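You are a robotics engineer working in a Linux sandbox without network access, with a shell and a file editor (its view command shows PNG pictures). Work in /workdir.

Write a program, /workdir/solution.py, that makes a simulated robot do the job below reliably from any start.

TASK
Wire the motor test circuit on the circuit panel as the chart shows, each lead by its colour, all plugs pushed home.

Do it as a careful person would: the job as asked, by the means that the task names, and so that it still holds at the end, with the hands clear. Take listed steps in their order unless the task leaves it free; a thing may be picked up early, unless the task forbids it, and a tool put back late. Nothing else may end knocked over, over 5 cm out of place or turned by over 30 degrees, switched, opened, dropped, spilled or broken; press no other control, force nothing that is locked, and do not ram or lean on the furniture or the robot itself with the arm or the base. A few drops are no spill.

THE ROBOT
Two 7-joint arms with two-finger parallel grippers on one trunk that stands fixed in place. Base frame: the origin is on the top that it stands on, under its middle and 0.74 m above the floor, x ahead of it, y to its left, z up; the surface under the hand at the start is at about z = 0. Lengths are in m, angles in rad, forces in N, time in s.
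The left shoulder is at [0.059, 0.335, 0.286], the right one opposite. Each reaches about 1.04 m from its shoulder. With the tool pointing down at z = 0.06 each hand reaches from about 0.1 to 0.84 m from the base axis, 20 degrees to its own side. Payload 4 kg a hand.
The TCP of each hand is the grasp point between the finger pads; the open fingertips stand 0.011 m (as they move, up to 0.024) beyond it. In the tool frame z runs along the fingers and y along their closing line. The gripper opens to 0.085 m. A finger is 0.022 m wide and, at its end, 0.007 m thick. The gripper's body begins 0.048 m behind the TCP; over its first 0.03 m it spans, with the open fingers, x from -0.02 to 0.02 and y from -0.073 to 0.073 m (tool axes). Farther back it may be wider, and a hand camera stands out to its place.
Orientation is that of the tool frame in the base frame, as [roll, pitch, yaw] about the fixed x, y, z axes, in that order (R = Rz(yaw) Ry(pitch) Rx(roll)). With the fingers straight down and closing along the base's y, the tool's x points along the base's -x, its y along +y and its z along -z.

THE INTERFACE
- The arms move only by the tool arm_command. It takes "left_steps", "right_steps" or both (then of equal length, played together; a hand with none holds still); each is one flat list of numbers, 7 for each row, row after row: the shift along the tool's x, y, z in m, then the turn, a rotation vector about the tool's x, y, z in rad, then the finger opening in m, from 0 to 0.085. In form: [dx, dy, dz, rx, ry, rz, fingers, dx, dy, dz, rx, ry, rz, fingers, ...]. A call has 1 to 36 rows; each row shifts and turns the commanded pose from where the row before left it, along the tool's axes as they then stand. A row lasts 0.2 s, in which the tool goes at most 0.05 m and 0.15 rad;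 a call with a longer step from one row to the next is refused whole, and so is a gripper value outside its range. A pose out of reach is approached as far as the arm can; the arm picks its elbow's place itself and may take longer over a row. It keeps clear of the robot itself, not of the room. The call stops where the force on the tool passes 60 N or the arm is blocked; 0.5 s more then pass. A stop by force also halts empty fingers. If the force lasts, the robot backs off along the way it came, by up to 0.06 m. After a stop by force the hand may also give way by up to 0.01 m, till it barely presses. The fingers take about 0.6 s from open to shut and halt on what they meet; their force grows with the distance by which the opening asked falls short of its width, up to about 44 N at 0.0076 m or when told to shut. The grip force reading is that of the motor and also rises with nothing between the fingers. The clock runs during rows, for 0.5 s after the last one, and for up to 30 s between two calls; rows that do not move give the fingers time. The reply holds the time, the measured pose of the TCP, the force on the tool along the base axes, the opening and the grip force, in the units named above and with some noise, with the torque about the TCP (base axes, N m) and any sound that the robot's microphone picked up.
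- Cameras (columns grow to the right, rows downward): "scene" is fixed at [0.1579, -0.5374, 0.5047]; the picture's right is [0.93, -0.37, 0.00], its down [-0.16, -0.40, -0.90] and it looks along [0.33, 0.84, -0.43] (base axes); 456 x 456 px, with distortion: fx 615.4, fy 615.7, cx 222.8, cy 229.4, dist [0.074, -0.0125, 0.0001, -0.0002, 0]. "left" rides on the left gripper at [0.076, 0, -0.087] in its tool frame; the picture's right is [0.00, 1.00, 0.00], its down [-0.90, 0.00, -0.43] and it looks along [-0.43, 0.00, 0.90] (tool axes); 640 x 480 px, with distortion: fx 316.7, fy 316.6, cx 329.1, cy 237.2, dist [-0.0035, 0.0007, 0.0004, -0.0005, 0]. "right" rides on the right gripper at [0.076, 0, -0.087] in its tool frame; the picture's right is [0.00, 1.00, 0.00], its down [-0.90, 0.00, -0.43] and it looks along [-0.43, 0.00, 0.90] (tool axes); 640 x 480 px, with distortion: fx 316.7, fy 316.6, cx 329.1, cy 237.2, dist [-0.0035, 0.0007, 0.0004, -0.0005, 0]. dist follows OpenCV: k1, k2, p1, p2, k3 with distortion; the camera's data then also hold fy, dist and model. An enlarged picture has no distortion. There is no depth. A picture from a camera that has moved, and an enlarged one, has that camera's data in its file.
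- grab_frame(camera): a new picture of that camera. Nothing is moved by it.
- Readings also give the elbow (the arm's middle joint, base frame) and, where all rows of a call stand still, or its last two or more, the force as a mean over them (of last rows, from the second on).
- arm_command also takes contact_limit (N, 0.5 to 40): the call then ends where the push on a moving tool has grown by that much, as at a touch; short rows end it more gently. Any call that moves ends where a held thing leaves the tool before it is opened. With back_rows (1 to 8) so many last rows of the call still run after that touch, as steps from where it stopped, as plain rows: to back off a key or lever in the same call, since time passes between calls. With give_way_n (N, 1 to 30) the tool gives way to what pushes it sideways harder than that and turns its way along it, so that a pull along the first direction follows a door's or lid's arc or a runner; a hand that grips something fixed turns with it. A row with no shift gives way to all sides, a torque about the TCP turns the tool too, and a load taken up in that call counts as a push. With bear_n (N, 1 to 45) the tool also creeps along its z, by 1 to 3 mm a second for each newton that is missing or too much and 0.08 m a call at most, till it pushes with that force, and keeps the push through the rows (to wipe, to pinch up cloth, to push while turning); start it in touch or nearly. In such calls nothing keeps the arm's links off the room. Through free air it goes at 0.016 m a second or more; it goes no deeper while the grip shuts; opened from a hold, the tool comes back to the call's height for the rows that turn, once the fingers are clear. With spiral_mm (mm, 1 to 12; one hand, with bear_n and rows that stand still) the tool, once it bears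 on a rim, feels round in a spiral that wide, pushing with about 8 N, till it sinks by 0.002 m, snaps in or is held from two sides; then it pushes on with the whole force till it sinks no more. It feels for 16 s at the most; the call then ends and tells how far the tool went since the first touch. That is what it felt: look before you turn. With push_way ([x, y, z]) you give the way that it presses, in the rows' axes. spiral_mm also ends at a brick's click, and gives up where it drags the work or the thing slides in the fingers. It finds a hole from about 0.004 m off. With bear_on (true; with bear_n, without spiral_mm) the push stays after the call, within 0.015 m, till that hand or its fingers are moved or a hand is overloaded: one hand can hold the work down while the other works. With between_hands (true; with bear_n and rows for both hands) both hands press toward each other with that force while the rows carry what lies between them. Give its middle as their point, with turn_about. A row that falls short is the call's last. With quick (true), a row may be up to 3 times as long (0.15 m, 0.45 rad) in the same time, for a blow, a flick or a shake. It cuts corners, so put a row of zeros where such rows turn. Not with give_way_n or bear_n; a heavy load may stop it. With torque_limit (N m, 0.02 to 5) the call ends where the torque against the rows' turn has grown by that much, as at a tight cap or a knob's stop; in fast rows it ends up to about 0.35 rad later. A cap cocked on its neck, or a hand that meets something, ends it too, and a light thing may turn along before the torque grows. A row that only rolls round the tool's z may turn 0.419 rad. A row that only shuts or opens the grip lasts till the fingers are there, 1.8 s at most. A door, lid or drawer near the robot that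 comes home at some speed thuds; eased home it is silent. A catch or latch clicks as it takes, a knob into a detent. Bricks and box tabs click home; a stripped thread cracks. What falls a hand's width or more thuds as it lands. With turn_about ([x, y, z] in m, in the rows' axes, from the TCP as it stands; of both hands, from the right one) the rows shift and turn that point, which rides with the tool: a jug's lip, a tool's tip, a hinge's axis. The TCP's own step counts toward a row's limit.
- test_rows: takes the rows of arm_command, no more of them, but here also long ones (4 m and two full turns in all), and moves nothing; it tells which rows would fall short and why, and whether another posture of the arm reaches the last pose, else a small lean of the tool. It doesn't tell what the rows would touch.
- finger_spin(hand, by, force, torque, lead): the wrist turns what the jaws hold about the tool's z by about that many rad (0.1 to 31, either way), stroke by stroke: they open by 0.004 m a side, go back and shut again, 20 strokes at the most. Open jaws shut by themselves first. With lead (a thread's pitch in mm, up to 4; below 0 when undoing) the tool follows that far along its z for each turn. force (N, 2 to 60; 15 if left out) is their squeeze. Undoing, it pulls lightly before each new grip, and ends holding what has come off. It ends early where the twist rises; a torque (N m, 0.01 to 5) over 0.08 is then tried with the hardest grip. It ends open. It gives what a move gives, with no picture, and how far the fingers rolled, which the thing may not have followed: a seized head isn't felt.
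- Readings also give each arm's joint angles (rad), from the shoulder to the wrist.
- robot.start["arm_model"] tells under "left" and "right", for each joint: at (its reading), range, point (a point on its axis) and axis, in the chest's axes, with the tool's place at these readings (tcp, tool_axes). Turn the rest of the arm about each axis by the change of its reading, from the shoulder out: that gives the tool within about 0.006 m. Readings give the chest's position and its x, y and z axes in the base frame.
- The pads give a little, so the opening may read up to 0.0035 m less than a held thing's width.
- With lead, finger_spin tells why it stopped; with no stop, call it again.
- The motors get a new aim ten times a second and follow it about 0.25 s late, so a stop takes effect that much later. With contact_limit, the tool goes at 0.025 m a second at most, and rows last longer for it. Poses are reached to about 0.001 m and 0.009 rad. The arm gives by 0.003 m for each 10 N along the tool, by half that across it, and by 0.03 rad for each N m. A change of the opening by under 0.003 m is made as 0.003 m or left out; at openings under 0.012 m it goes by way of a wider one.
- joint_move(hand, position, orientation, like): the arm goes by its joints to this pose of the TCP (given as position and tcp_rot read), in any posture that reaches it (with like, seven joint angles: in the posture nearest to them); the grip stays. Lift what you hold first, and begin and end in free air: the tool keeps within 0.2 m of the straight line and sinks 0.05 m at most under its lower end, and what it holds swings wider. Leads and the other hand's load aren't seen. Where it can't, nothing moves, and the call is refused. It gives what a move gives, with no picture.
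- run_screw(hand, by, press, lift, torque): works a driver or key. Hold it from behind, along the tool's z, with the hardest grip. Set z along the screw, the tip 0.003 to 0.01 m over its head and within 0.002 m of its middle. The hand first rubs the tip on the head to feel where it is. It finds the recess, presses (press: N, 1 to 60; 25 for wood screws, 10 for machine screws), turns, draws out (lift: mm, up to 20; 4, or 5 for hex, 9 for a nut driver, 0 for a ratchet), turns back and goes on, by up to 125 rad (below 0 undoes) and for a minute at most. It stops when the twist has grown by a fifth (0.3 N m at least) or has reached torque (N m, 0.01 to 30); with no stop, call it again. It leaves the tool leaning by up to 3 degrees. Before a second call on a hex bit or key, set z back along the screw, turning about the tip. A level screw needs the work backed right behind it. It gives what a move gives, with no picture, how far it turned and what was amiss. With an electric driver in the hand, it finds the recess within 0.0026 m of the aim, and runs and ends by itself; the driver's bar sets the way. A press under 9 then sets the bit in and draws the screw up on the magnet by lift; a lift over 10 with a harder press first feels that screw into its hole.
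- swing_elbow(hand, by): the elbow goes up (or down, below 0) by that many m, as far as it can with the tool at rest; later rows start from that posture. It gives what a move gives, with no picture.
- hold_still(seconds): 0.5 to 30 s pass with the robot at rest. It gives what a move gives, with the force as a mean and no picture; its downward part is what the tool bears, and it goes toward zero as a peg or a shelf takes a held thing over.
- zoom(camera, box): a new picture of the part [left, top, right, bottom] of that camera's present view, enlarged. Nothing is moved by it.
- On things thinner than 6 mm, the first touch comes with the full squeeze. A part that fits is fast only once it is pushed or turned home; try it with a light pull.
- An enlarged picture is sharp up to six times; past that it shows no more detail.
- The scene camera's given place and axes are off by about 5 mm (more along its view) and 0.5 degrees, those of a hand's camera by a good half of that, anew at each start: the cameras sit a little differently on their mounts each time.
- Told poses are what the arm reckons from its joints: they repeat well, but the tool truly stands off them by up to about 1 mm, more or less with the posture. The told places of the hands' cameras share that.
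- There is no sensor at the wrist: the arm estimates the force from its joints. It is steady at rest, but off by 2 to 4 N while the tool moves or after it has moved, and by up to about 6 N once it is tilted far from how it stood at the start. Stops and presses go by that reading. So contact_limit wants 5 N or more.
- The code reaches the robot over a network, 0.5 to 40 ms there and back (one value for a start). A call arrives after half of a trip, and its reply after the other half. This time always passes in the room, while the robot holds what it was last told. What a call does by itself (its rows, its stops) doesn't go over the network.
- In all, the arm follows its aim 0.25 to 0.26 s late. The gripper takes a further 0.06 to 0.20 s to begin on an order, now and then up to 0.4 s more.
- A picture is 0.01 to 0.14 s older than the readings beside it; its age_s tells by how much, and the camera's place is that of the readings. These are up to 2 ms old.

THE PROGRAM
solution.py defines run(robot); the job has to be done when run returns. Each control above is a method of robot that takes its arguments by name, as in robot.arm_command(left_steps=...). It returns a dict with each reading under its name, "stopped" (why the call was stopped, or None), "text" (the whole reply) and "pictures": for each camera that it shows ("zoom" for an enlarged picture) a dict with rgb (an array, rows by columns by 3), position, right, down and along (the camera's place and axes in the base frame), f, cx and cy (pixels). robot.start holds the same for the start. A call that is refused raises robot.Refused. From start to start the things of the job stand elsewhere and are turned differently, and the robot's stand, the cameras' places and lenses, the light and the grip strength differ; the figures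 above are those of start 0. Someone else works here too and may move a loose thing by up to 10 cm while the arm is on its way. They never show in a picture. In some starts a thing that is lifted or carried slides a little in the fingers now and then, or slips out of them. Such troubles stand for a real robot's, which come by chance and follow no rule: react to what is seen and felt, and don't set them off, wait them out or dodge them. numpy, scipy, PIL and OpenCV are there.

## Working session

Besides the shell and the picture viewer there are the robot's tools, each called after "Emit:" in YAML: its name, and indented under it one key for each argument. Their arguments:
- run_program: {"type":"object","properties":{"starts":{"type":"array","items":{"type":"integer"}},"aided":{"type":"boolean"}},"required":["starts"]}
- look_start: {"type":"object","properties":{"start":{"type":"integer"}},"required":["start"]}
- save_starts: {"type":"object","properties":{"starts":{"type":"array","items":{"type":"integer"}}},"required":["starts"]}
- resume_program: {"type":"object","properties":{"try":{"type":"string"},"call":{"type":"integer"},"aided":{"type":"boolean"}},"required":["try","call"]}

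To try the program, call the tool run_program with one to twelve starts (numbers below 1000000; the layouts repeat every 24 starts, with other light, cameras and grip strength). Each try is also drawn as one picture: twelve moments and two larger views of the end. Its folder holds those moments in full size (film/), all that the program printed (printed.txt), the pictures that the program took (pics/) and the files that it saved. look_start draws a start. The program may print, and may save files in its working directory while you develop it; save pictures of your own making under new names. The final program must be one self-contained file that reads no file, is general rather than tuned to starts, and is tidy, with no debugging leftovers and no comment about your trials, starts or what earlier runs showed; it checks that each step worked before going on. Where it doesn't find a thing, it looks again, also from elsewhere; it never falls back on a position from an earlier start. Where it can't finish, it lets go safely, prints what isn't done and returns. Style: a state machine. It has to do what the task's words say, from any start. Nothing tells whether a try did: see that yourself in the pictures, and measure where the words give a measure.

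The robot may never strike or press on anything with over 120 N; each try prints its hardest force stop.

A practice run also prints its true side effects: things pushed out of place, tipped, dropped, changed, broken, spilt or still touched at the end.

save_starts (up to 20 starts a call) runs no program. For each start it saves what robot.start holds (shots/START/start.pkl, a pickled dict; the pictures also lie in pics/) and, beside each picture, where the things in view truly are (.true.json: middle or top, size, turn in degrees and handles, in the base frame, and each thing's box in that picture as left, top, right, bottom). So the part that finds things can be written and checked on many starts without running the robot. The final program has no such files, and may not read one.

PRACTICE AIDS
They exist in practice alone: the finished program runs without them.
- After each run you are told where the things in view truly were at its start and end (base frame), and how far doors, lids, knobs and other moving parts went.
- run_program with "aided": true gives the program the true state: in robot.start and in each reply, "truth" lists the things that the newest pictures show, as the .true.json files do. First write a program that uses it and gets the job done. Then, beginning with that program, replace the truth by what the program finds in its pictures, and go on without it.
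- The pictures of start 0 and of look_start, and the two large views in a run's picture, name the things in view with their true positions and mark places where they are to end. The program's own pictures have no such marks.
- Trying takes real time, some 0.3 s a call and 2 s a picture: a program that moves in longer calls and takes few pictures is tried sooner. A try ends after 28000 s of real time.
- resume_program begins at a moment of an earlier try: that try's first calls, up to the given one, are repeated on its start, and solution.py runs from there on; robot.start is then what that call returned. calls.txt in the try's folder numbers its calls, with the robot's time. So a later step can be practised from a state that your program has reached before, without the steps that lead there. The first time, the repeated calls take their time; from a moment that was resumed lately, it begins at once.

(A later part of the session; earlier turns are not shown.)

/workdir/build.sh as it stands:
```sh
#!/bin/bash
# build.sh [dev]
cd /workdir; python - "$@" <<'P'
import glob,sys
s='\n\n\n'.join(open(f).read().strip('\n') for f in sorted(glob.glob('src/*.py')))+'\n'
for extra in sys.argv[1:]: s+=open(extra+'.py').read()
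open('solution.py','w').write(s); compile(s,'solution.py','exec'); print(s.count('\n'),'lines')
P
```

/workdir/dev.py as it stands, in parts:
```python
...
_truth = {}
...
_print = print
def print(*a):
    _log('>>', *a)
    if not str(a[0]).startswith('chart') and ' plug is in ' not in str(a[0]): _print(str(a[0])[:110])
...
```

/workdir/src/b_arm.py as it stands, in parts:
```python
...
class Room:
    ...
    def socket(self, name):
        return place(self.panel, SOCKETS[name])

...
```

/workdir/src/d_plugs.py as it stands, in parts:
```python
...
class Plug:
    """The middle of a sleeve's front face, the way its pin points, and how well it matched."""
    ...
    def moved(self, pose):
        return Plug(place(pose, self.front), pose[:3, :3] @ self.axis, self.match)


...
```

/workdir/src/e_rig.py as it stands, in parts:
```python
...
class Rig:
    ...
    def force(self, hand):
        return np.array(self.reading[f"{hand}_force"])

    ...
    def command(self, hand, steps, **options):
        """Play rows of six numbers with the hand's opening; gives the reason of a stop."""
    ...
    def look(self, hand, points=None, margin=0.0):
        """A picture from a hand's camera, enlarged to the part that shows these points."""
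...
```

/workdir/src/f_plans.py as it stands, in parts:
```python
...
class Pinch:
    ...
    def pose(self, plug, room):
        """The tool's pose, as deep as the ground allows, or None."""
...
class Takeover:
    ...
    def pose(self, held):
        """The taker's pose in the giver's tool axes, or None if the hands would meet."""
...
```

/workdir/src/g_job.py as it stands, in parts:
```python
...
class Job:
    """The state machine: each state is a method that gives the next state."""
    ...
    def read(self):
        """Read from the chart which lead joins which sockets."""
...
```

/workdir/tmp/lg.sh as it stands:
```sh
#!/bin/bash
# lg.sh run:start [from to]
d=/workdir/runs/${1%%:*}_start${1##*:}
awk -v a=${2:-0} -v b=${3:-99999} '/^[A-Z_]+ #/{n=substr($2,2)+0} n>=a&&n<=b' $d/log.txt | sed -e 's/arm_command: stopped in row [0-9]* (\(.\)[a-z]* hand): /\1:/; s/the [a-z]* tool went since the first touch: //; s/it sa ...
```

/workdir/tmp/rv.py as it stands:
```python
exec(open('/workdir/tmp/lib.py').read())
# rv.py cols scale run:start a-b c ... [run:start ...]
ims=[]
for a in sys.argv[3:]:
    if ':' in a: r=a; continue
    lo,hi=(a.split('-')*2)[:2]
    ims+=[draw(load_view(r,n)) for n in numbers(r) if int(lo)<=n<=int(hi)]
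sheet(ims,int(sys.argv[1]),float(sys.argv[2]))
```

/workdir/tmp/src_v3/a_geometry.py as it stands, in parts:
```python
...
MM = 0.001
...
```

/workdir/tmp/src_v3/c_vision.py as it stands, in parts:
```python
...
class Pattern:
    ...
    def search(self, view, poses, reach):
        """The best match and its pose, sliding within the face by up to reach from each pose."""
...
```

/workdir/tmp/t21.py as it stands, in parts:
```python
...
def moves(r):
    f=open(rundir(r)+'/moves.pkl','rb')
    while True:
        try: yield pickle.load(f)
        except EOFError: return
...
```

```bash
cd /workdir; W=500 tmp/lg.sh 021:13 | head -60; ls runs/021_start13 | grep -v "view_\|state_"
```

```text
SURVEY#0
CALIBRATE#4 | cal rms 0.044 [10, 11, 12, 11, 11, 11]
READ#17
WATCH#23 | yellow SWITCH 1 [0.25 0.473 0.006] az -174 el 0 m 0.52 ('left', 1, 10, 0, 0, 0.007) True
APPROACH#27 | [0.25 0.473 0.006] az -176 el 0 m 0.50 err [ 0.6 -0.1 -0.5]
HAND_OVER#33 | meet (0, 20) | held a78 d2 m 0.61 err [ 0. -1. 0.3]
INSERT#43 | held not seen | held a15 d0 m 0.69 err [-0.4 0.3 0.2] | p12.6 | #57 r:sank ['[-0.0005, -0.0002, -0.0064]'] | #58 arm_command: [] | #59 arm_command: [] | home False [ 2.9 2.6 -3.7] |>> insert: the right hand did not arrive (it fell short)
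WATCH#63 | yellow SWITCH 1 [0.25 0.473 0.006] az -176 el 0 m 0.50 ('left', 1, 10, 0, 0, 0.007) True
INSPECT#63 | stands yellow None | stands yellow None | stands yellow None | stands yellow None | stands yellow None | stands yellow None
WATCH#91 | blue METER - [0.434 0.486 0.006] az -160 el 0 m 0.66 ('left', 1, 0, 0, 0, 0.007) True
APPROACH#96 | [0.434 0.486 0.006] az -160 el 0 m 0.65 err [ 1.2 0.7 -0.5]
HAND_OVER#102 | meet (0, 20) | held a89 d0 m 0.73 err [-0.5 -1.2 1. ]
INSERT#112 | held a22 d2 m 0.44 err [-0.2 -0.5 1.2] | p15.1 | p12.7 | #124 r:sank ['[0.001, 0.0001, -0.0065]'] | #125 arm_command: ['heard: snap'] | home True [-0.3 1.1 0.6]
WATCH#128 | blue MOTOR + [0.353 0.374 0.011] az 67 el -38 m 0.56 ('left', 1, 10, 0, 0, 0.007) True
APPROACH#133 | [0.353 0.374 0.012] az 68 el -40 m 0.55 err [ 0.1 -0.8 0.8]
HAND_OVER#139 | meet (0, 20) | held a80 d0 m 0.75 err [-0. -1.2 0.3]
INSERT#149 | held a19 d1 m 0.60 err [0.3 0.2 0.6] | p13.1 | #158 r:sank ['[0.0017, 0.0, -0.0082]'] | #159 arm_command: ['heard: snap'] | home True [0.2 0.3 0.8]
WATCH#164 | red BATTERY + [0.324 0.627 0.006] az 162 el 0 m 0.67 ('left', 1, 0, 0, 0, 0.007) True
APPROACH#168 | [0.325 0.627 0.006] az 162 el 0 m 0.66 err [ 1.2 0.2 -0.5]
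HAND_OVER#174 | meet (0, 20) | held a88 d2 m 0.58 err [-0.6 -0.6 1.1]
INSERT#184 | held a23 d3 m 0.68 err [-0.6 0.6 0. ] | p12.3 | snap | home True [0.6 0.5 0. ]
WATCH#195 | red SWITCH 2 [0.405 0.459 0.005] az 87 el -13 m 0.63 ('left', 1, 10, 0, 0, 0.007) True
APPROACH#199 | [0.405 0.459 0.005] az 88 el -13 m 0.63 err [ 0.7 -1.3 -0.5]
HAND_OVER#205 | meet (0, 20) | held a80 d0 m 0.62 err [ 0.2 -0.8 0. ] | meet (0, 10) | held a80 d0 m 0.68 err [-0.7 -1. 0.7]
INSERT#221 | held a15 d1 m 0.78 err [-0.9 0.6 0.3] | p12.5 | snap | home True [0.9 0.5 0.4]
WATCH#232 | yellow SWITCH 1 [0.305 0.45 0.006] az 115 el 0 m 0.55 ('right', -1, 20, -8, -10, 0.007) True
APPROACH#238 | [0.303 0.449 0.006] az 120 el 0 m 0.50 err [-0.4 -0.1 -1.5]
HAND_OVER#244 | meet (110, 10) | held a-60 d10 m 0.70 err [0.4 0.1 1.7] |>> hand_over: the hands cannot meet
RECOVER#250 | panel? [275.4 193.7] -70.0
LAY_DOWN#255
WATCH#259 | yellow SWITCH 1 [0.394 0.366 0.006] az 56 el 0 m 0.41 ('left', 1, 0, 0, 0, 0.007) True
APPROACH#263 | [0.394 0.366 0.006] az 56 el 0 m 0.55 err [-0.1 -1. -0.5]
HAND_OVER#270 | meet (0, 20) | held a87 d3 m 0.64 err [-0. -1. 0.7]
INSERT#280 | held a21 d2 m 0.55 err [-0.7 0.4 -0.2] | p12.1 | snap | home True [ 0.5 0.5 -0.1]
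WATCH#291 | yellow METER + [0.331 0.242 0.052] az -100 el 3 m 0.42 ('left', 1, 10, 0, 0, 0.007) True
APPROACH#300 | again 2 0.54 | [0.332 0.241 0.054] az -96 el -3 m 0.54 err [ 0.3 -0.8 5.7]
PICK#306 | w 0.0 |>> pick: the fingers did not shut on the yellow plug alone
WATCH#312 | yellow METER + [0.331 0.242 0.052] az -95 el 6 m 0.41 ('left', 1, 20, 0, 0, 0.007) True
APPROACH#322 | again 2 0.45 | [0.332 0.244 0.054] az -93 el -4 m 0.45 err [0.4 2.2 6. ]
PICK#328 | w 0.0 |>> pick: the fingers did not shut on the yellow plug alone
WATCH#334 | yellow METER + [0.331 0.243 0.052] az -98 el 5 m 0.38 ('left', 1, 20, 0, 0, 0.012) False
APPROACH#344 | again 2 0.49 | [0.332 0.242 0.053] az -95 el 3 m 0.49 err [-0.4 0.3 4.2]
LAY_DOWN#354 |>> lay_down: the hand met something on its way down
LAY_DOWN#360 |>> lay_down: the hand met something on its way down
RECOVER#364 | panel? [353.6 259.3] -82.2
LAY_DOWN#370
WATCH#373 | panel? [336.9 375.2] -74.2 | yellow METER + [0.297 0.577 0.006] az 43 el 0 m 0.25 ('left', 1, 0, 0, 0, 0.007) True
APPROACH#381 | again 3 None | again 2 0.81 | again 3 None | again 2 0.83 | [0.296 0.577 0.013] az 37 el -42 m 0.83 err [ 0.1 -0. 1.5] |>> approach: no grip was found for the plug
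WATCH#399 | panel? [336.9 375.2] -74.2 | yellow METER + [0.293 0.575 0.015] az 40 el -44 m 0.39 ('left', 1, 40, 0, 0, 0.022) False | cpu 6
APPROACH#407 | again 2 0.8 | [0.295 0.577 0.013] az 37 el -41 m 0.80 err [-0.3 -0.1 1.4]
PICK#412 | w 20.9 |>> pick: the fingers landed on something
WATCH#419 | panel? [336.9 375.2] -74.2 | yellow METER + [0.298 0.578 0.006] az 44 el 0 m 0.25 ('left', 1, 0, 0, 0, 0.007) True
APPROACH#427 | again 3 None | again 2 0.83 | again 3 None | again 2 0.85 | [0.296 0.578 0.013] az 37 el -40 m 0.85 err [0.3 0.6 1.6]
PICK#438 | w 20.9 |>> pick: the left hand did not arrive (stopped in row 11 (left hand): touch by as much as was asked; the commanded pose now lies on the row's line, as far along as the tool got)
WATCH#442 | panel? [336.9 375.2] -74.2 | yellow METER + [0.297 0.577 0.006] az 43 el 0 m 0.23 ('left', 1, 0, 0, 0, 0.007) True
APPROACH#450 | again 3 None | again 2 0.8 | again 2 0.84 | [0.296 0.578 0.013] az 37 el -41 m 0.84 err [0. 0.3 1.3]
PICK#461 | w 20.9 |>> pick: the left hand did not arrive (stopped in row 11 (left hand): touch by as much as was asked; the commanded pose now lies on the row's line, as far along as the tool got)
WATCH#465 | panel? [336.9 375.2] -74.2 | yellow METER + [0.292 0.574 0.016] az 39 el -45 m 0.40 ('left', 1, 40, 0, 0, 0.012) False
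APPROACH#473 | again 2 0.8 | [0.295 0.577 0.013] az 37 el -41 m 0.80 err [-0.5 0.1 1.3]
calls.txt
film
film.png
log.txt
moves.pkl
pics
printed.txt
solution.py
```

```bash
cd /workdir; sed -n 1,200p runs/021_start13/log.txt | grep -n -A22 "^INSERT #43"; sed -n 50,66p runs/021_start13/calls.txt | cut -c1-300; python tmp/rv.py 4 0.6 021:13 44-58 >/dev/null; ls runs/021_start13/pics | head -40
```

```text
17:INSERT #43 t=90
18-   panel [276.2 194.2] -70.1
19-   held not seen
20-   panel [276.4 194.2] -70.0
21-   held [ 3.3 38.3] ang 15 moved [0.6 0.5] 0 m 0.69 w 10.8 err [-0.4  0.3  0.2] tilt 90/2
22-   probe -0.5 -0.3 12.6
23-   feel True cam -145
24-  #57 arm_command: stopped in row 6 (right hand): it sank and bears again, or i ['the right tool went since the first touch: [-0.0005, -0.0002, -0.0064]']
25-  #58 arm_command:  []
26-  #59 arm_command:  []
27-   home False [ 2.9  2.6 -3.7] F [-1.4 -9.3 28.9]
28->> insert: the right hand did not arrive (it fell short)
29-RECOVER #60 t=115
30-WATCH #63 t=118
31-   yellow SWITCH 1 [0.25  0.473 0.006] az -176 el 0 m 0.50 ('left', 1, 10, 0, 0, 0.007) True {'r': 2, 'y': 2, 'g': 2, 'b': 2}
32-INSPECT #63 t=118
33-   make room left
34-   panel [276.5 194.2] -70.1
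35-   stands yellow None
36-   make room right
37-   panel [276.8 193.9] -70.1
38-   stands yellow None
39-   make room left
50 99.3 s zoom
51 100.9 s arm_command
52 101.0 s zoom
53 101.0 s zoom
54 102.9 s arm_command
55 103.8 s arm_command
56 105.7 s arm_command
57 108.4 s arm_command
58 110.1 s arm_command
59 111.8 s arm_command
60 114.8 s arm_command
61 115.7 s arm_command
62 116.8 s arm_command
63 118.3 s arm_command
64 121.4 s arm_command
65 123.2 s arm_command
66 123.2 s zoom
000_left.json
000_left.png
000_right.json
000_right.png
000_scene.json
000_scene.png
003_zoom.json
003_zoom.png
004_zoom.json
004_zoom.png
007_zoom.json
007_zoom.png
009_zoom.json
009_zoom.png
012_zoom.json
012_zoom.png
016_zoom.json
016_zoom.png
018_zoom.json
018_zoom.png
021_zoom.json
021_zoom.png
023_zoom.json
023_zoom.png
029_zoom.json
029_zoom.png
033_zoom.json
033_zoom.png
034_zoom.json
034_zoom.png
037_zoom.json
037_zoom.png
046_zoom.json
046_zoom.png
047_zoom.json
047_zoom.png
057_zoom.json
057_zoom.png
060_zoom.json
060_zoom.png
```

View /workdir/tmp/a.png

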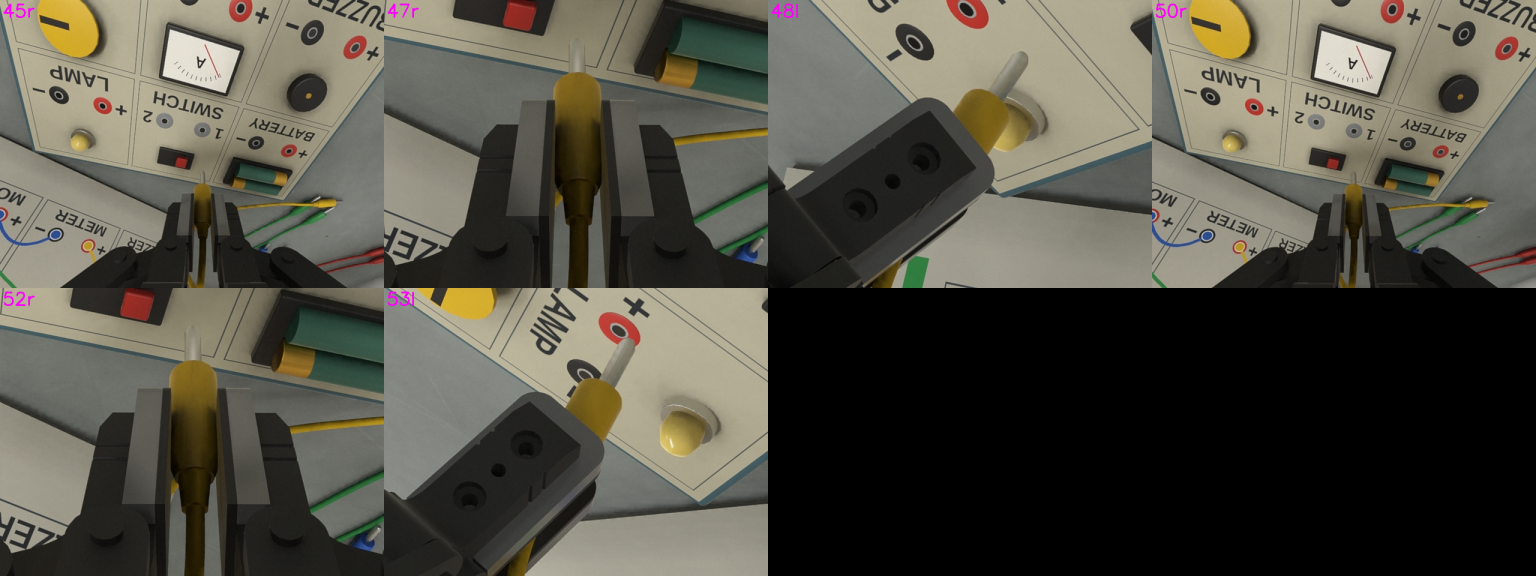

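```bash
cd /workdir; cat tmp/tr.py; python tmp/tr.py 021:13 yellow 44 92 | head -30; python - <<'P'
import pickle,numpy as np
np.set_printoptions(precision=4,suppress=True,linewidth=200)
f=open('runs/021_start13/moves.pkl','rb')
while True:
    try: m=pickle.load(f)
    except EOFError: break
    if 50<m[0]<66: print(m[0],m[1],'j0',m[2],'from',m[3][:3,3],'to',m[4][-1][:3,3],'j1',m[5],m[6] and m[6][:50])
P
```

```text
exec(open('/workdir/tmp/lib.py').read())
# tr.py run:start colour [from to]
r=sys.argv[1]; lo,hi=(map(int,sys.argv[3:5]) if len(sys.argv)>3 else (0,9999)); last=None
for n in numbers(r):
    if lo<=n<=hi:
        T=pickle.load(open(f'{rundir(r)}/view_{n}.pkl','rb'))['truth'] or []
        cur=sorted((tuple(t['centre']),t.get('tilt')) for t in T if t['name']==sys.argv[2]+' plug')
        if cur and cur!=last: print(n,cur); last=cur
45 [((0.3, 0.221, 0.124), 2), ((0.309, 0.44, 0.008), 76)]
50 [((0.3, 0.22, 0.124), 2), ((0.309, 0.439, 0.008), 76)]
66 [((0.29, 0.203, 0.046), 90), ((0.309, 0.442, 0.007), 80)]
54 right j0 [ 1.525  0.703  0.49   1.456 -0.232  0.838  2.716] from [0.2945 0.2164 0.1526] to [0.2944 0.2171 0.0979] j1 [ 1.506  0.777  0.461  1.511 -0.283  0.71   2.752] None
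56 right j0 [ 1.52   0.778  0.471  1.52  -0.278  0.7    2.737] from [0.2941 0.2167 0.097 ] to [0.2944 0.2171 0.0889] j1 [ 1.508  0.785  0.457  1.525 -0.284  0.681  2.742] None
60 right j0 [ 1.497  0.805  0.431  1.553 -0.265  0.607  2.728] from [0.2967 0.2189 0.074 ] to [0.2967 0.2189 0.144 ] j1 [ 1.506  0.73   0.452  1.496 -0.229  0.752  2.717] None
64 left j0 [-0.674  0.244  0.302  2.339 -0.714  1.299 -1.054] from [0.2905 0.3237 0.2245] to [0.52   0.5368 0.42  ] j1 [-0.166  0.51   0.557  0.864 -0.267  1.824 -2.548] None
65 right j0 [ 1.525  0.663  0.461  1.48  -0.188  0.831  2.686] from [0.287  0.2125 0.1652] to [0.2577 0.1561 0.2323] j1 [1.6   0.29  0.405 1.974 0.087 0.349 2.742] None
```

```bash
cd /workdir; for s in 21 23 16 17; do echo "=== $s"; W=420 tmp/lg.sh 021:$s | grep -n ">>\|home False" | cut -c1-520 | head -30; done
```

```text
=== 21
7:HAND_OVER#37 |>> hand_over: the hands cannot meet
21:LET_STAND#180 |>> let_stand: the right hand did not arrive (it fell short)
40:PICK#340 | #344 l:the held thing left the tool; [] | w 0.0 |>> pick: the left hand did not arrive (stopped in row 2 (left hand): the held thing left the tool; the commanded pose is now the measured one)
42:APPROACH#351 | again 3 None | again 2 None | [0.336 0.359 0.015] az 59 el -64 m 0.39 err [-2. -1.3 14.2] |>> approach: the green plug is not where it was seen
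52:PRESS#506 | panel? [255.9 155.4] -98.8 | #512 r:the force on the tool change [] |>> press: the right hand did not arrive (stopped in row 13 (right hand): touch by as much as was asked; the commanded pose now lies on the row's line, as far along as the tool got)
55:PRESS#522 | panel? [257.7 147.6] -96.1 | #528 arm_command: ['[-0.0003, -0.006, 0.0015]'] | #529 arm_command: [] | #530 arm_command: [] | home False [ 0.7 -2.3 -6.7] | #531 arm_command: ['heard: pop'] |>> press: the right hand did not arrive (it fell short)
58:WATCH#539 | joints [-1.491, -0.01, -0.197, 1.963, -0.325, 1.726, -1.707] [0.068, 0.522, -0.654, 2.398, 1.21, -0.459, -0.3] [0.0539, 0.325, 0.7069] [0.266, -0.323, 0.653] | #545 r:the arm was blocked; the comm [] |>> watch: the right hand did not arrive (stopped in row 8 (right hand): the arm was blocked; the commanded pose is now the measured one)
60:APPROACH#556 | again 3 None | again 2 None | [ 0.209 -0.031 0.006] az -49 el 0 m 0.40 err [ 13.4 -106.6 -44.5] |>> approach: the blue plug is not where it was seen
62:APPROACH#579 | again 3 None | again 2 None | [ 0.145 -0.021 0.006] az -50 el 0 m 0.33 err [-49.6 -96.2 -44.5] |>> approach: the blue plug is not where it was seen
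64:APPROACH#601 | again 3 None | again 2 None | [ 0.145 -0.021 0.006] az -50 el 0 m 0.33 err [-50.5 -96.6 -44.5] |>> approach: the blue plug is not where it was seen
66:APPROACH#623 | again 3 None | again 2 None | [ 0.142 -0.02 0.006] az -54 el 0 m 0.33 err [-52.9 -95.1 -44.5] |>> approach: the blue plug is not where it was seen
68:APPROACH#640 | again 3 None | again 2 None | [ 0.209 -0.028 0.006] az -38 el 0 m 0.40 err [ 12.3 -104.8 -44.5] |>> approach: the blue plug is not where it was seen
71:PICK#691 | w 20.3 |>> pick: the left hand did not arrive (stopped in row 14 (left hand): touch by as much as was asked; the commanded pose now lies on the row's line, as far along as the tool got) |>> not done: red plug in SWITCH 2, yellow plug in SWITCH 1, yellow plug in METER +, blue plug in METER -
=== 23
44:HAND_OVER#380 | meet (0, 10) | held a60 d11 m 0.66 err [-1.7 -0.7 0.3] |>> hand_over: the hands cannot meet
204:HAND_OVER#1136 |>> hand_over: the hands cannot meet
213:WATCH#1208 | yellow SWITCH 1 [0.332 0.08 0.007] az 59 el -22 m 0.47 ('left', 1, 10, 0, 0, 0.007) True |>> done: all plugs are home
=== 16
8:INSERT#42 | held a15 d0 m 0.51 err [ 0.3 -0.2 1. ] | p12.9 | #51 r:sank ['[0.0012, 0.0, -0.0086]'] | #52 arm_command: [] | #53 arm_command: [] | home False [ 1.8 0.4 -7.5] |>> insert: the right hand did not arrive (it fell short)
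45:WATCH#394 | green MOTOR - [0.157 0.188 0.046] az -159 el 0 m 0.51 ('left', 1, 20, -8, 0, 0.007) True |>> done: all plugs are home
=== 17
27:HAND_OVER#199 | meet (0, 20) | held not seen | meet (-60, 20) | held not seen | meet (60, 20) | held not seen |>> hand_over: the red plug is not offered well
33:INSERT#244 | held a21 d1 m 0.78 err [0.5 0.1 0.7] | p16.2 | p16.0 | p16.0 | p15.6 | p15.4 | p15.4 | p15.2 | p15.2 | p14.7 | p14.5 | p14.7 | p14.2 | p13.9 | #285 r:sank ['[0.0054, -0.0011, -0.0252]'] | home False [ 9. 1. -11.8] | held not seen | held not seen | held not seen | held not seen | held not seen | held not seen | held not seen | held not seen | held not seen | cpu 7 |>> insert: the red plug did not go into 
43:LET_STAND#411 |>> let_stand: the right hand did not arrive (it fell short)
46:PICK#422 | #426 l:the held thing left the tool; [] | w 0.0 |>> pick: the left hand did not arrive (stopped in row 6 (left hand): the held thing left the tool; the commanded pose is now the measured one)
53:WATCH#492 | green MOTOR - [0.316 0.401 0.005] az 84 el -13 m 0.57 ('left', 1, 10, 0, 0, 0.007) True |>> done: all plugs are home
```

```bash
cd /workdir; python tmp/rv.py 4 0.6 021:13 281-380 | tail -1; python tmp/tr.py 021:13 yellow 280 380; python - <<'P'
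import pickle,numpy as np
np.set_printoptions(precision=3,suppress=True,linewidth=200)
f=open('runs/021_start13/moves.pkl','rb')
while True:
    try: m=pickle.load(f)
    except EOFError: break
    if 286<m[0]<375: print(m[0],m[1],'from',m[3][:3,3],'to',m[4][-1][:3,3],m[6] and m[6][:70])
P
```

```text
282 [((0.3, 0.22, 0.125), 1), ((0.336, 0.251, 0.046), 88)]
294 [((0.3, 0.221, 0.05), 0), ((0.333, 0.251, 0.049), 80)]
317 [((0.3, 0.221, 0.05), 0), ((0.332, 0.251, 0.049), 80)]
339 [((0.3, 0.221, 0.05), 0), ((0.333, 0.251, 0.048), 82)]
359 [((0.381, 0.281, 0.05), 0), ((0.435, 0.372, 0.131), 82)]
367 [((0.329, 0.49, 0.129), 77), ((0.362, 0.4, 0.05), 0)]
376 [((0.29, 0.573, 0.018), 49), ((0.337, 0.448, 0.05), 0)]
288 right from [0.296 0.213 0.096] to [0.295 0.213 0.087] None
291 right from [0.295 0.213 0.076] to [0.274 0.169 0.16 ] None
292 left from [0.264 0.332 0.214] to [0.35  0.426 0.352] None
293 right from [0.275 0.169 0.16 ] to [0.319 0.327 0.22 ] None
297 left from [0.35  0.426 0.352] to [0.213 0.479 0.336] None
298 right from [0.32  0.327 0.22 ] to [0.259 0.091 0.26 ] None
302 left from [0.213 0.479 0.336] to [0.334 0.259 0.144] None
307 left from [0.334 0.258 0.144] to [0.332 0.241 0.093] None
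308 left from [0.333 0.242 0.092] to [0.332 0.239 0.077] None
311 left from [0.332 0.239 0.077] to [0.333 0.249 0.159] None
315 left from [0.333 0.249 0.159] to [0.409 0.486 0.354] None
316 right from [0.259 0.091 0.261] to [0.319 0.327 0.22 ] None
319 left from [0.41  0.486 0.354] to [0.394 0.477 0.318] None
320 right from [0.318 0.327 0.221] to [0.259 0.091 0.26 ] None
324 left from [0.395 0.477 0.319] to [0.334 0.278 0.137] None
329 left from [0.334 0.278 0.137] to [0.332 0.25  0.091] None
330 left from [0.332 0.251 0.091] to [0.332 0.245 0.076] None
333 left from [0.333 0.245 0.078] to [0.334 0.269 0.157] None
337 left from [0.333 0.268 0.154] to [0.409 0.486 0.354] None
338 right from [0.259 0.092 0.261] to [0.319 0.327 0.22 ] None
341 left from [0.41  0.486 0.354] to [0.213 0.479 0.336] None
342 right from [0.319 0.328 0.221] to [0.259 0.091 0.26 ] None
346 left from [0.213 0.479 0.336] to [0.337 0.282 0.136] None
351 left from [0.336 0.281 0.136] to [0.333 0.257 0.088] None
352 left from [0.332 0.258 0.088] to [0.333 0.251 0.074] None
354 left from [0.333 0.252 0.073] to [0.335 0.279 0.16 ] None
355 left from [0.335 0.278 0.16 ] to [0.423 0.372 0.16 ] None
356 left from [0.422 0.372 0.16 ] to [0.399 0.372 0.028] stopped in row 18 (left hand): the force on the tool changed by as muc
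358 left from [0.41  0.372 0.085] to [0.436 0.372 0.155] None
362 left from [0.435 0.372 0.156] to [0.33  0.501 0.16 ] None
364 left from [0.33  0.501 0.16 ] to [0.33  0.525 0.028] stopped in row 21 (left hand): the force on the tool changed by as muc
366 left from [0.33  0.522 0.069] to [0.33  0.49  0.154] None
371 left from [0.33  0.491 0.154] to [0.33  0.491 0.105] None
373 left from [0.329 0.491 0.106] to [0.329 0.482 0.198] None
```

View /workdir/tmp/a.png

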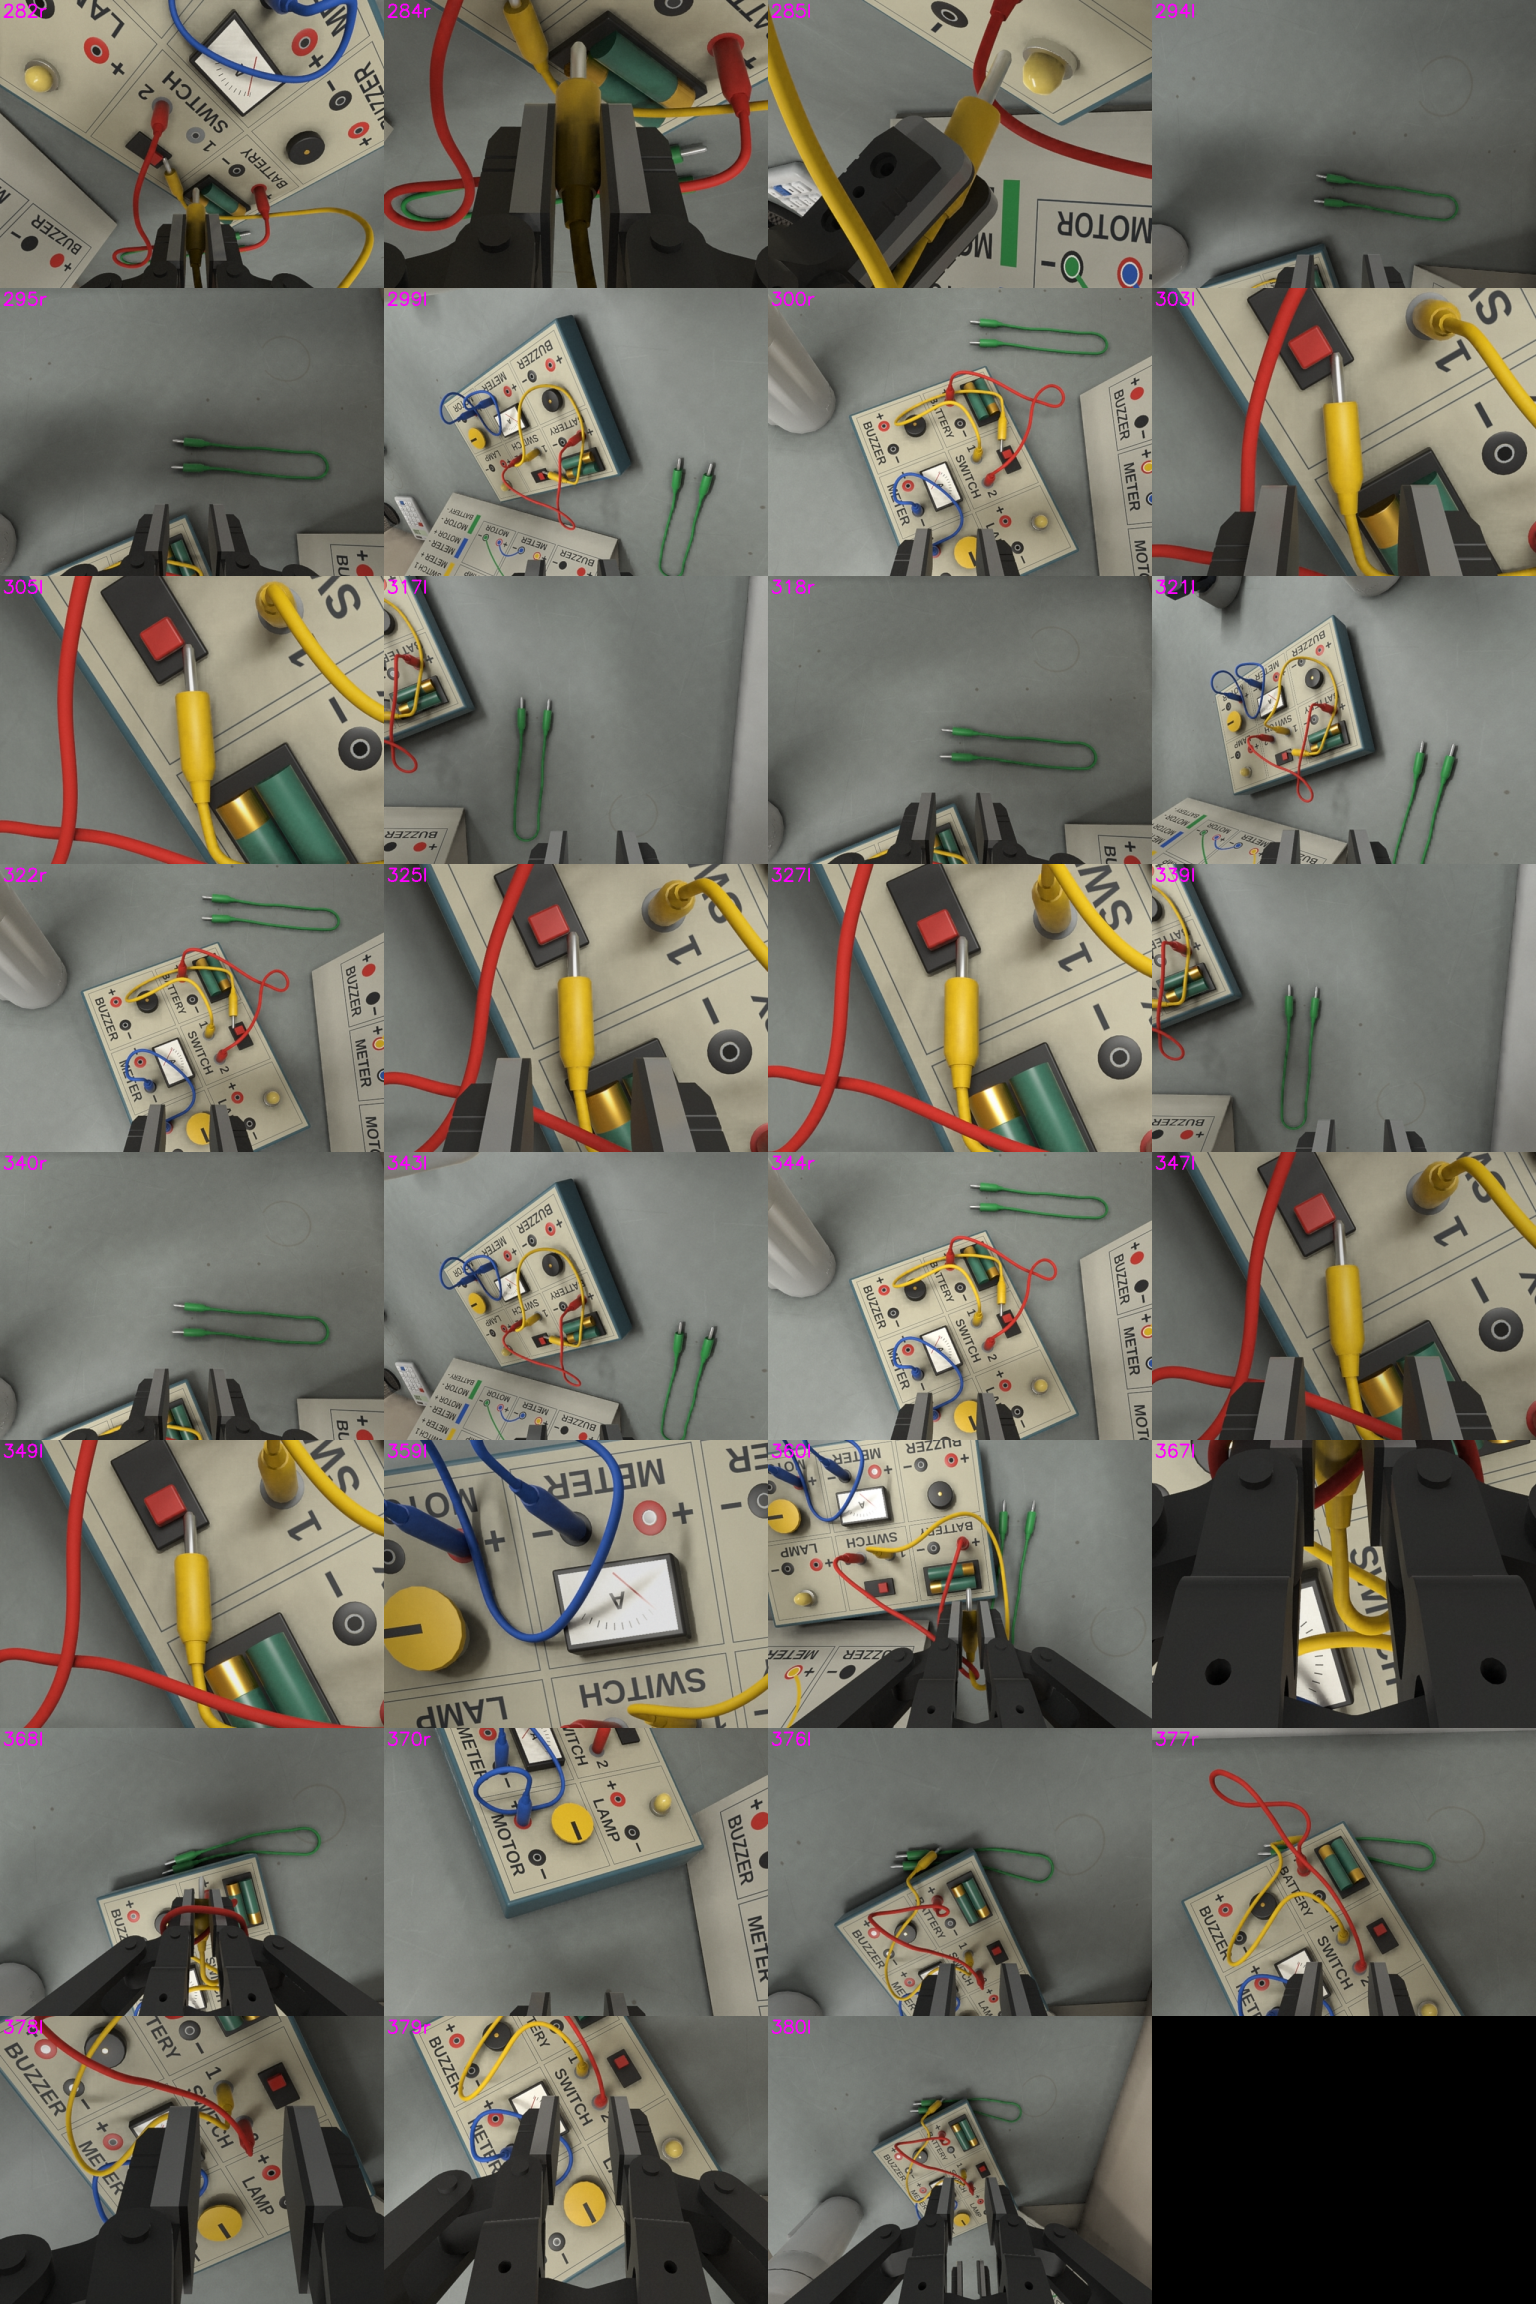

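```bash
cd /workdir; W=330 tmp/lg.sh 021:16 0 110; python tmp/tr.py 021:16 $(grep -m1 -A1 "^WATCH" runs/021_start16/log.txt | tail -1 | awk '{print $1}') 40 90; grep -h "home " runs/01[3-9]*/log.txt runs/02*/log.txt | grep False | head -30; grep -n "^PIN\|^PLUG_BODY\|^SLEEVE\|^FINGERTIP\|^FACE" src/*.py
```

```text
SURVEY#0
CALIBRATE#4 | cal rms 0.038 [11, 12, 12, 12, 12, 11]
READ#18
WATCH#20 | yellow SWITCH 1 [0.222 0.485 0.006] az -166 el 0 m 0.60 ('left', 1, 10, 0, 0, 0.007) True | cpu 71
APPROACH#27 | [0.222 0.486 0.006] az -167 el 0 m 0.60 err [ 0.6 0.3 -0.5]
HAND_OVER#33 | meet (0, 20) | held a78 d2 m 0.59 err [-0.5 -0.5 0.6]
INSERT#42 | held a15 d0 m 0.51 err [ 0.3 -0.2 1. ] | p12.9 | #51 r:sank ['[0.0012, 0.0, -0.0086]'] | #52 arm_command: [] | #53 arm_command: [] | home False [ 1.8 0.4 -7.5] |>> insert: the right hand did not arrive (it fell short)
WATCH#57 | yellow SWITCH 1 [0.222 0.486 0.006] az -167 el 0 m 0.60 ('left', 1, 10, 0, 0, 0.007) True
INSPECT#57 | stands yellow None | stands yellow None | stands yellow None | stands yellow None | stands yellow None | stands yellow None
WATCH#85 | blue METER - [0.23 0.371 0.006] az -159 el 0 m 0.65 ('left', 1, 20, 0, 0, 0.007) True
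APPROACH#90 | [0.23 0.372 0.006] az -160 el 0 m 0.64 err [-0. -0. -0.5]
HAND_OVER#98 | meet (0, 10) | held a69 d1 m 0.62 err [-0.2 -0.6 0.2] | meet (60, 10) | held a70 d1 m 0.79 err [-0.6 -0.6 0.8]

44 [((0.279, 0.203, 0.123), 3), ((0.279, 0.408, 0.015), 70)]
60 [((0.239, 0.253, 0.046), 90), ((0.278, 0.408, 0.014), 70)]
   home False [-0.3 -0.2  3.5] F [-1.8  0.2  0.7]
   home False [0.5 0.6 3.7] F [-1.  -1.   1.7]
   home False [ 0.3  0.5 13.3] F [0.3 0.2 8.8]
   home False [ 2.4 -3.9  9.3] F [-1.1  1.4 10.2]
   home False [-0.3  0.5 11.4] F [-2.9 -3.5  8.1]
   home False [1.2 0.3 4.5] F [-3.6 -5.2 10. ]
   home False [ 0.3 -1.5  3.4] F [4.1 7.2 8.4]
   home False [ 1.2 -0.3  4.2] F [-1.3  0.   8.9]
   home False [1.3 0.2 2.9] F [-3.8  1.2  6.7]
   home False [ 0.1 -0.5  3.8] F [ 1.2  1.7 10.3]
   home False [0.2 0.  2.3] F [-2.1  3.7  6.7]
   home False [0.4 0.7 2.9] F [4.8 5.  6.1]
   home False [0.4 0.3 2. ] F [0.2 2.9 6.5]
   home False [-1.6  0.4  1.4] F [-1.  -0.2  6.8]
   home False [-0.1  0.1  2.4] F [-3.5  1.1  7.3]
   home False [-0.2  0.8  3.2] F [-1.1 -0.2  6.6]
   home False [0.8 0.9 4.8] F [-3.  -1.6  6.7]
   home False [0.7 0.  5.2] F [-5.7 -1.4  6.4]
   home False [0.7 0.3 6. ] F [-4.8 -3.7  8.2]
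   home False [ 2.9  2.6 -3.7] F [-1.4 -9.3 28.9]
   home False [ 1.8  0.4 -7.5] F [-0.5 -8.3 32. ]
   home False [  9.    1.  -11.8] F [-1.6 -0.5  0.1]
   home False [ 0.7 -2.3 -6.7] F [-0.9 -3.9 31.5]
   home False [-1.1  2.3 -0.5] F [-3.  -7.7 29.6]
src/a_geometry.py:23:FACE = 0.040
src/a_geometry.py:38:PIN, PLUG_BODY, SLEEVE = 0.016, 0.035, 0.011
src/a_geometry.py:39:FINGERTIP = 0.024
```

```bash
cd /workdir; cat tmp/mkresume.py; cat expA.py | head -40; cat tmp/lib.py; python - <<'P'
import glob,re
# stats of pushes
for d in sorted(glob.glob('/workdir/runs/01[3-9]*')+glob.glob('/workdir/runs/02*')):
    try: L=open(d+'/log.txt').read().split('\n')
    except: continue
    out=[];n=0;a='?'
    for l in L:
        if l.startswith('   held ['): a=re.search(r'ang (\S+)',l)[1]
        if l.startswith('   feel'): n=0
        if re.match(r'  #\d+ arm_command',l) and ('since' in l or 'went' in l or re.match(r'  #\d+ arm_command:  \[',l) or 'snap' in l or 'sank' in l): n+=1
        if l.startswith('   home'):
            m=re.search(r'home (\w)\w+ \[(.*?)\] F \[(.*?)\]',l)
            if m: out.append('%s%d/a%s/%s'%(m[1],n,a,m[2].split()[-1]))
    print(d[-12:],' '.join(out))
P
```

```text
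import sys,base64,glob
out=[]
for a in sys.argv[1:]:
    r,s,n=a.split(':'); d=glob.glob(f'/workdir/runs/{r}_start{s}')[0]
    out.append(base64.b64encode(open(f'{d}/state_{n}.pkl','rb').read()))
open('/workdir/resume.py','w').write('_RESUME = %r\n' % out)

def _tp(job, hand):
    job.rig.look(hand)
    return [(t['centre'], t['tilt']) for t in _truth['t'] if 'panel' in t['name'] or t['name'] == 'yellow plug' and t['tilt'] < 30]
def _ph(self):
    rig, hand = self.rig, self.holder
    _print(hand, rig.force(hand), _tp(self, hand))
    for i in range(7):
        rig.play(hand, sweep(rig.pose(hand), shifted(rig.pose(hand), 0.003 * UP), 0.001))
        _print(round(self.held_height * 1000, 1), rig.force(hand), _tp(self, hand))
    rig.line(hand, shifted(rig.pose(hand), 0.03 * UP), 0.005); _print(_tp(self, hand))
    raise SystemExit
Job.push_home = _ph
def _watch(self):
    name = 'SWITCH 1'
    self.seated.remove(name)
    self.rig.make_room('left', self.room.panel[:3, 3])
    self.errand = Errand('yellow', name, Plug(self.room.socket(name), -UP)); return self.press
_watch.__name__ = 'watch'; Job.watch = _watch
_run0 = run
def run(robot):
    try: _run0(robot)
    except SystemExit: pass
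import pickle,sys,json,time,glob,os,re
exec('\n\n'.join(open(f).read() for f in sorted(glob.glob('/workdir/src/*.py'))))
np.set_printoptions(precision=3,suppress=True,linewidth=200)
_d=open('/workdir/dev.py').read(); exec(_d[_d.index('def _unflat'):_d.index('def _state')])
def rundir(r): return glob.glob(f'/workdir/runs/{r.split(":")[0]}_start{r.split(":")[1]}')[0]
def numbers(r,kind='view'): return sorted(int(re.findall(r'(\d+)\.pkl',f)[0]) for f in glob.glob(rundir(r)+f'/{kind}_*.pkl'))
def load_view(r,n):
    d=rundir(r); v=pickle.load(open(f'{d}/view_{n}.pkl','rb'))
    if 'jpg' in v: v['rgb']=cv2.imdecode(v['jpg'],1)
    else:
        pics=sorted(glob.glob(d+'/pics/*_zoom.png'),key=lambda f:int(os.path.basename(f).split('_')[0]))
        v['rgb']=cv2.imread(pics[numbers(r).index(n)])[...,::-1]
    V=View(v,v['tool'],v['mount'],v['screens']); V.truth=v['truth']; V.hand=v['hand']; V.n=n; return V
def load_state(r,n): return _unflat(pickle.load(open(f'{rundir(r)}/state_{n}.pkl','rb')))
def load_job(r,n):
    s=load_state(r,n)
    class R:
        class Refused(Exception): pass
        start=dict(s['reading'],arm_model=s['model'])
    job=Job(R); job.__dict__.update(s['job']); job.rig.room=job.planner.room=job.room; job.rig.mount=s['mount']; job.rig.opening=s['opening']; return job
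def draw(V,plugs=(),mask=False):
    im=np.ascontiguousarray(V.rgb[...,::-1].astype(np.uint8))
    for p in plugs:
        if p is None: continue
        a,b,c=outline(V.eye,p.front[None],p.axis[None],1e-4); ok=(c&V.shows(a))[0]
        for q,o in zip(V.project(a[0]),ok): cv2.circle(im,tuple(int(x) for x in q),3,(255,0,255) if o else (255,255,255),-1 if o else 1)
        cv2.circle(im,tuple(int(x) for x in V.project(p.at(-PIN))),4,(0,255,255),1)
    cv2.putText(im,f'{V.n}{V.hand[0]}',(4,28),0,1,(255,0,255),2); return im
def sheet(ims,cols=4,scale=0.6,name='a'):
    ims=[cv2.resize(i,(int(640*scale),int(480*scale)),interpolation=cv2.INTER_AREA) for i in ims]
    while len(ims)%cols: ims.append(np.zeros_like(ims[0]))
    cv2.imwrite(f'/workdir/tmp/{name}.png',np.vstack([np.hstack(ims[i:i+cols]) for i in range(0,len(ims),cols)]))
s/013_start0 T1/a18/0.1 T1/a6/1.1 T1/a23/-0.1 T1/a24/-1.9 T1/a14/-0.6 T1/a16/0.3 T1/a21/-0. T1/a24/-0.4
/013_start19 T1/a23/1. T1/a19/0.6 T1/a9/-0. T1/a21/0.5 T1/a23/0.5 T1/a19/0.5 T1/a16/0.5
s/013_start5 T1/a14/0.5 T1/a20/0.8 T1/a23/0.6 T1/a21/1.2 T1/a11/1.3 T1/a14/1.7 T1/a13/0.6 T1/a10/0.9
s/013_start9 T1/a22/0.2 T1/a19/0.8 T1/a22/0.5 T1/a22/0.3 T1/a22/0.7 T1/a24/1. F1/a19/3.5 F1/a17/3.7 T1/a17/-1.9 T1/a18/1.4
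s/014_start1 T1/a12/-7.3 T1/a14/-13.1 T1/a17/-4.2 T1/a22/-2.2 T1/a23/-5.4 T1/a19/-3.6 T1/a22/-3.4 T1/a20/-2.9
s/014_start2 T1/a20/-3.3 T1/a14/-7. T1/a19/-2.7 F1/a19/13.3 F1/a20/9.3 T1/a10/-7.4 T1/a24/-7. T1/a23/-1.9 T1/a16/-6.6 T1/a14/-8.4 T1/a17/-6.3
s/014_start3 T1/a17/0. T1/a16/-0.4 T1/a14/1. T1/a18/0.8 T1/a22/-1.4 T1/a19/0.3 T1/a9/0.7 T1/a22/-0.4
s/014_start4 
s/014_start6 F1/a17/11.4 T1/a14/-4.5 T1/a14/1. T1/a8/0.8 T1/a18/1.3 T1/a19/0.6 T1/a20/1. T1/a19/0.4 T1/a22/1.1
s/014_start7 T1/a9/-0.3 T1/a18/1.4 T1/a22/0.3 T1/a15/0.4 T1/a24/1.2 T1/a18/1.8 T1/a17/-0.1 T1/a20/0.9
/015_start10 T1/a23/0.7 T3/a20/-2.6 F3/a10/4.5 T1/a17/0.6 T1/a15/0.8 T1/a13/1. T1/a19/1.2 T1/a19/0.9 T1/a19/1.
/015_start11 T1/a19/-0.2 T1/a19/0.4 T1/a14/-0.4 T1/a9/0.7 F3/a18/3.4 F3/a17/4.2 T1/a17/0.5 F3/a9/2.9 T1/a10/0.6 T1/a17/-1.2
/015_start14 T1/a19/1.2 T1/a22/1.5 T1/a6/0.2 T1/a20/0.5 F3/a19/3.8 F3/a19/2.3 T1/a19/0.2 T1/a20/1.4 T1/a24/0. T1/a20/1.3
/015_start15 T1/a22/0.3 T1/a20/0.8 T1/a26/1.5 T1/a21/0.5 T1/a24/-0. T1/a14/0.6 F3/a23/2.9 T1/a21/0. F3/a23/2. T1/a24/0.3
s/015_start4 T1/a23/0.4 T1/a12/0. T1/a23/0.3 T1/a20/-0.2 T2/a19/-4.5 T1/a18/0.6 T1/a23/0. T1/a20/0.1
s/015_start8 T1/a5/1.4 T1/a17/0.9 T1/a23/0.9 T1/a19/1.1 T1/a22/0.5 F3/a19/1.4 F3/a18/2.4 F3/a21/3.2 T1/a19/3. F3/a22/4.8 T1/a25/0.3 F3/a14/5.2 F3/a18/6. T1/a23/0.4
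/017_start11 
/018_start11 
/019_start11 T1/a20/0.4
s/020_start8 T2/a18/2.5 T1/a18/1.1 T1/a22/0.4 T1/a14/1.
/021_start12 T3/a10/-10.4 T1/a21/1.3 T1/a18/2. T1/a19/1.5 T1/a23/0.5 T1/a23/0.8 T1/a22/1. T1/a18/1.3
/021_start13 F3/a15/-3.7 T2/a22/0.6 T2/a19/0.8 T1/a23/0. T1/a15/0.4 T1/a21/-0.1
/021_start16 F3/a15/-7.5 T2/a6/-4.5 T2/a2/-1.8 T1/a23/0.3 T1/a14/1. T1/a24/0.2 T1/a22/0.5 T1/a22/0.9 T1/a16/1.
/021_start17 T1/a13/0.3 T1/a19/1.2 T1/a22/0. T1/a9/0.6 T1/a24/-0.1 F1/a21/-11.8 T3/a22/-9.4 T3/a6/-11.5 T1/a22/0.3
/021_start18 T2/a5/-6.3 T1/a13/0.3 T1/a18/0.4 T1/a15/0.5 T1/a24/0.6 T1/a13/0.7 T1/a24/0.4 T1/a12/-0.9
/021_start20 T1/a5/0.9 T1/a24/1.1 T2/a17/1.1 T1/a17/1. T1/a24/1. T1/a20/0.9 T2/a19/0.8 T1/a19/0.9
/021_start21 T1/a20/-0.9 T1/a21/-1.5 T3/a23/-6.3 T1/a17/-1. T1/a24/0.5 T1/a19/0.7 T1/a13/1.1 T1/a17/-1.9 F4/a17/-6.7
/021_start22 F3/a17/-0.5 T2/a15/-0.8 T1/a22/-0.5 T1/a13/0.3 T1/a24/0.5 T1/a22/0.6 T1/a24/-0.1 T1/a20/-0.1 T1/a23/0.3 T1/a22/-0.1
/021_start23 T1/a23/0.8 T1/a9/0.3 T2/a14/-6.5 T1/a18/0.4 T1/a22/-0.1 T1/a18/0.7 T2/a17/-6.2 T1/a13/0.1 T1/a19/1.9
```

```bash
cd /workdir; cat > expA.py <<'P'

def _tp(job, colour):
    job.rig.look('left', job.held.moved(job.rig.pose('right')).ends, 0.025)
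    return [(t['centre'], t['tilt']) for t in _truth['t'] if t['name'] == colour + ' plug' and t['centre'][2] > 0.04]
def _ins(self):
    rig, hand = self.rig, self.holder
    self.held = Plug(np.array([3.3, 0, 38.3]) * MM, np.array([np.sin(np.radians(15)), 0, np.cos(np.radians(15))]))
    _print('socket', self.room.socket(self.errand.socket), 'height', self.held_height, rig.force(hand), _tp(self, 'yellow'))
    for options in (dict(bear_n=19, spiral_mm=2), dict(bear_n=26), dict(bear_n=33)):
        rig.command(hand, [np.zeros(6)] * 6, push_way=self.held.axis.tolist(), **options)
        _print([l for l in rig.reading['text'].split('\n') if not l.startswith(('left', 'chest', 'right_joint', 'right_elb'))])
        _print('height', self.held_height, rig.force(hand), _tp(self, 'yellow'))
    for i in range(6):
        rig.command(hand, [(*(-0.004 * self.held.axis), 0, 0, 0), np.zeros(6)])
        _print('height', self.held_height, rig.force(hand), _tp(self, 'yellow'))
    raise SystemExit
_ins.__name__ = 'insert'; Job.insert = _ins
_run0 = run
def run(robot):
    try: _run0(robot)
    except SystemExit: pass
P
python tmp/mkresume.py 021:13:43; ./build.sh dev resume expA
```

```text
2342 lines
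```

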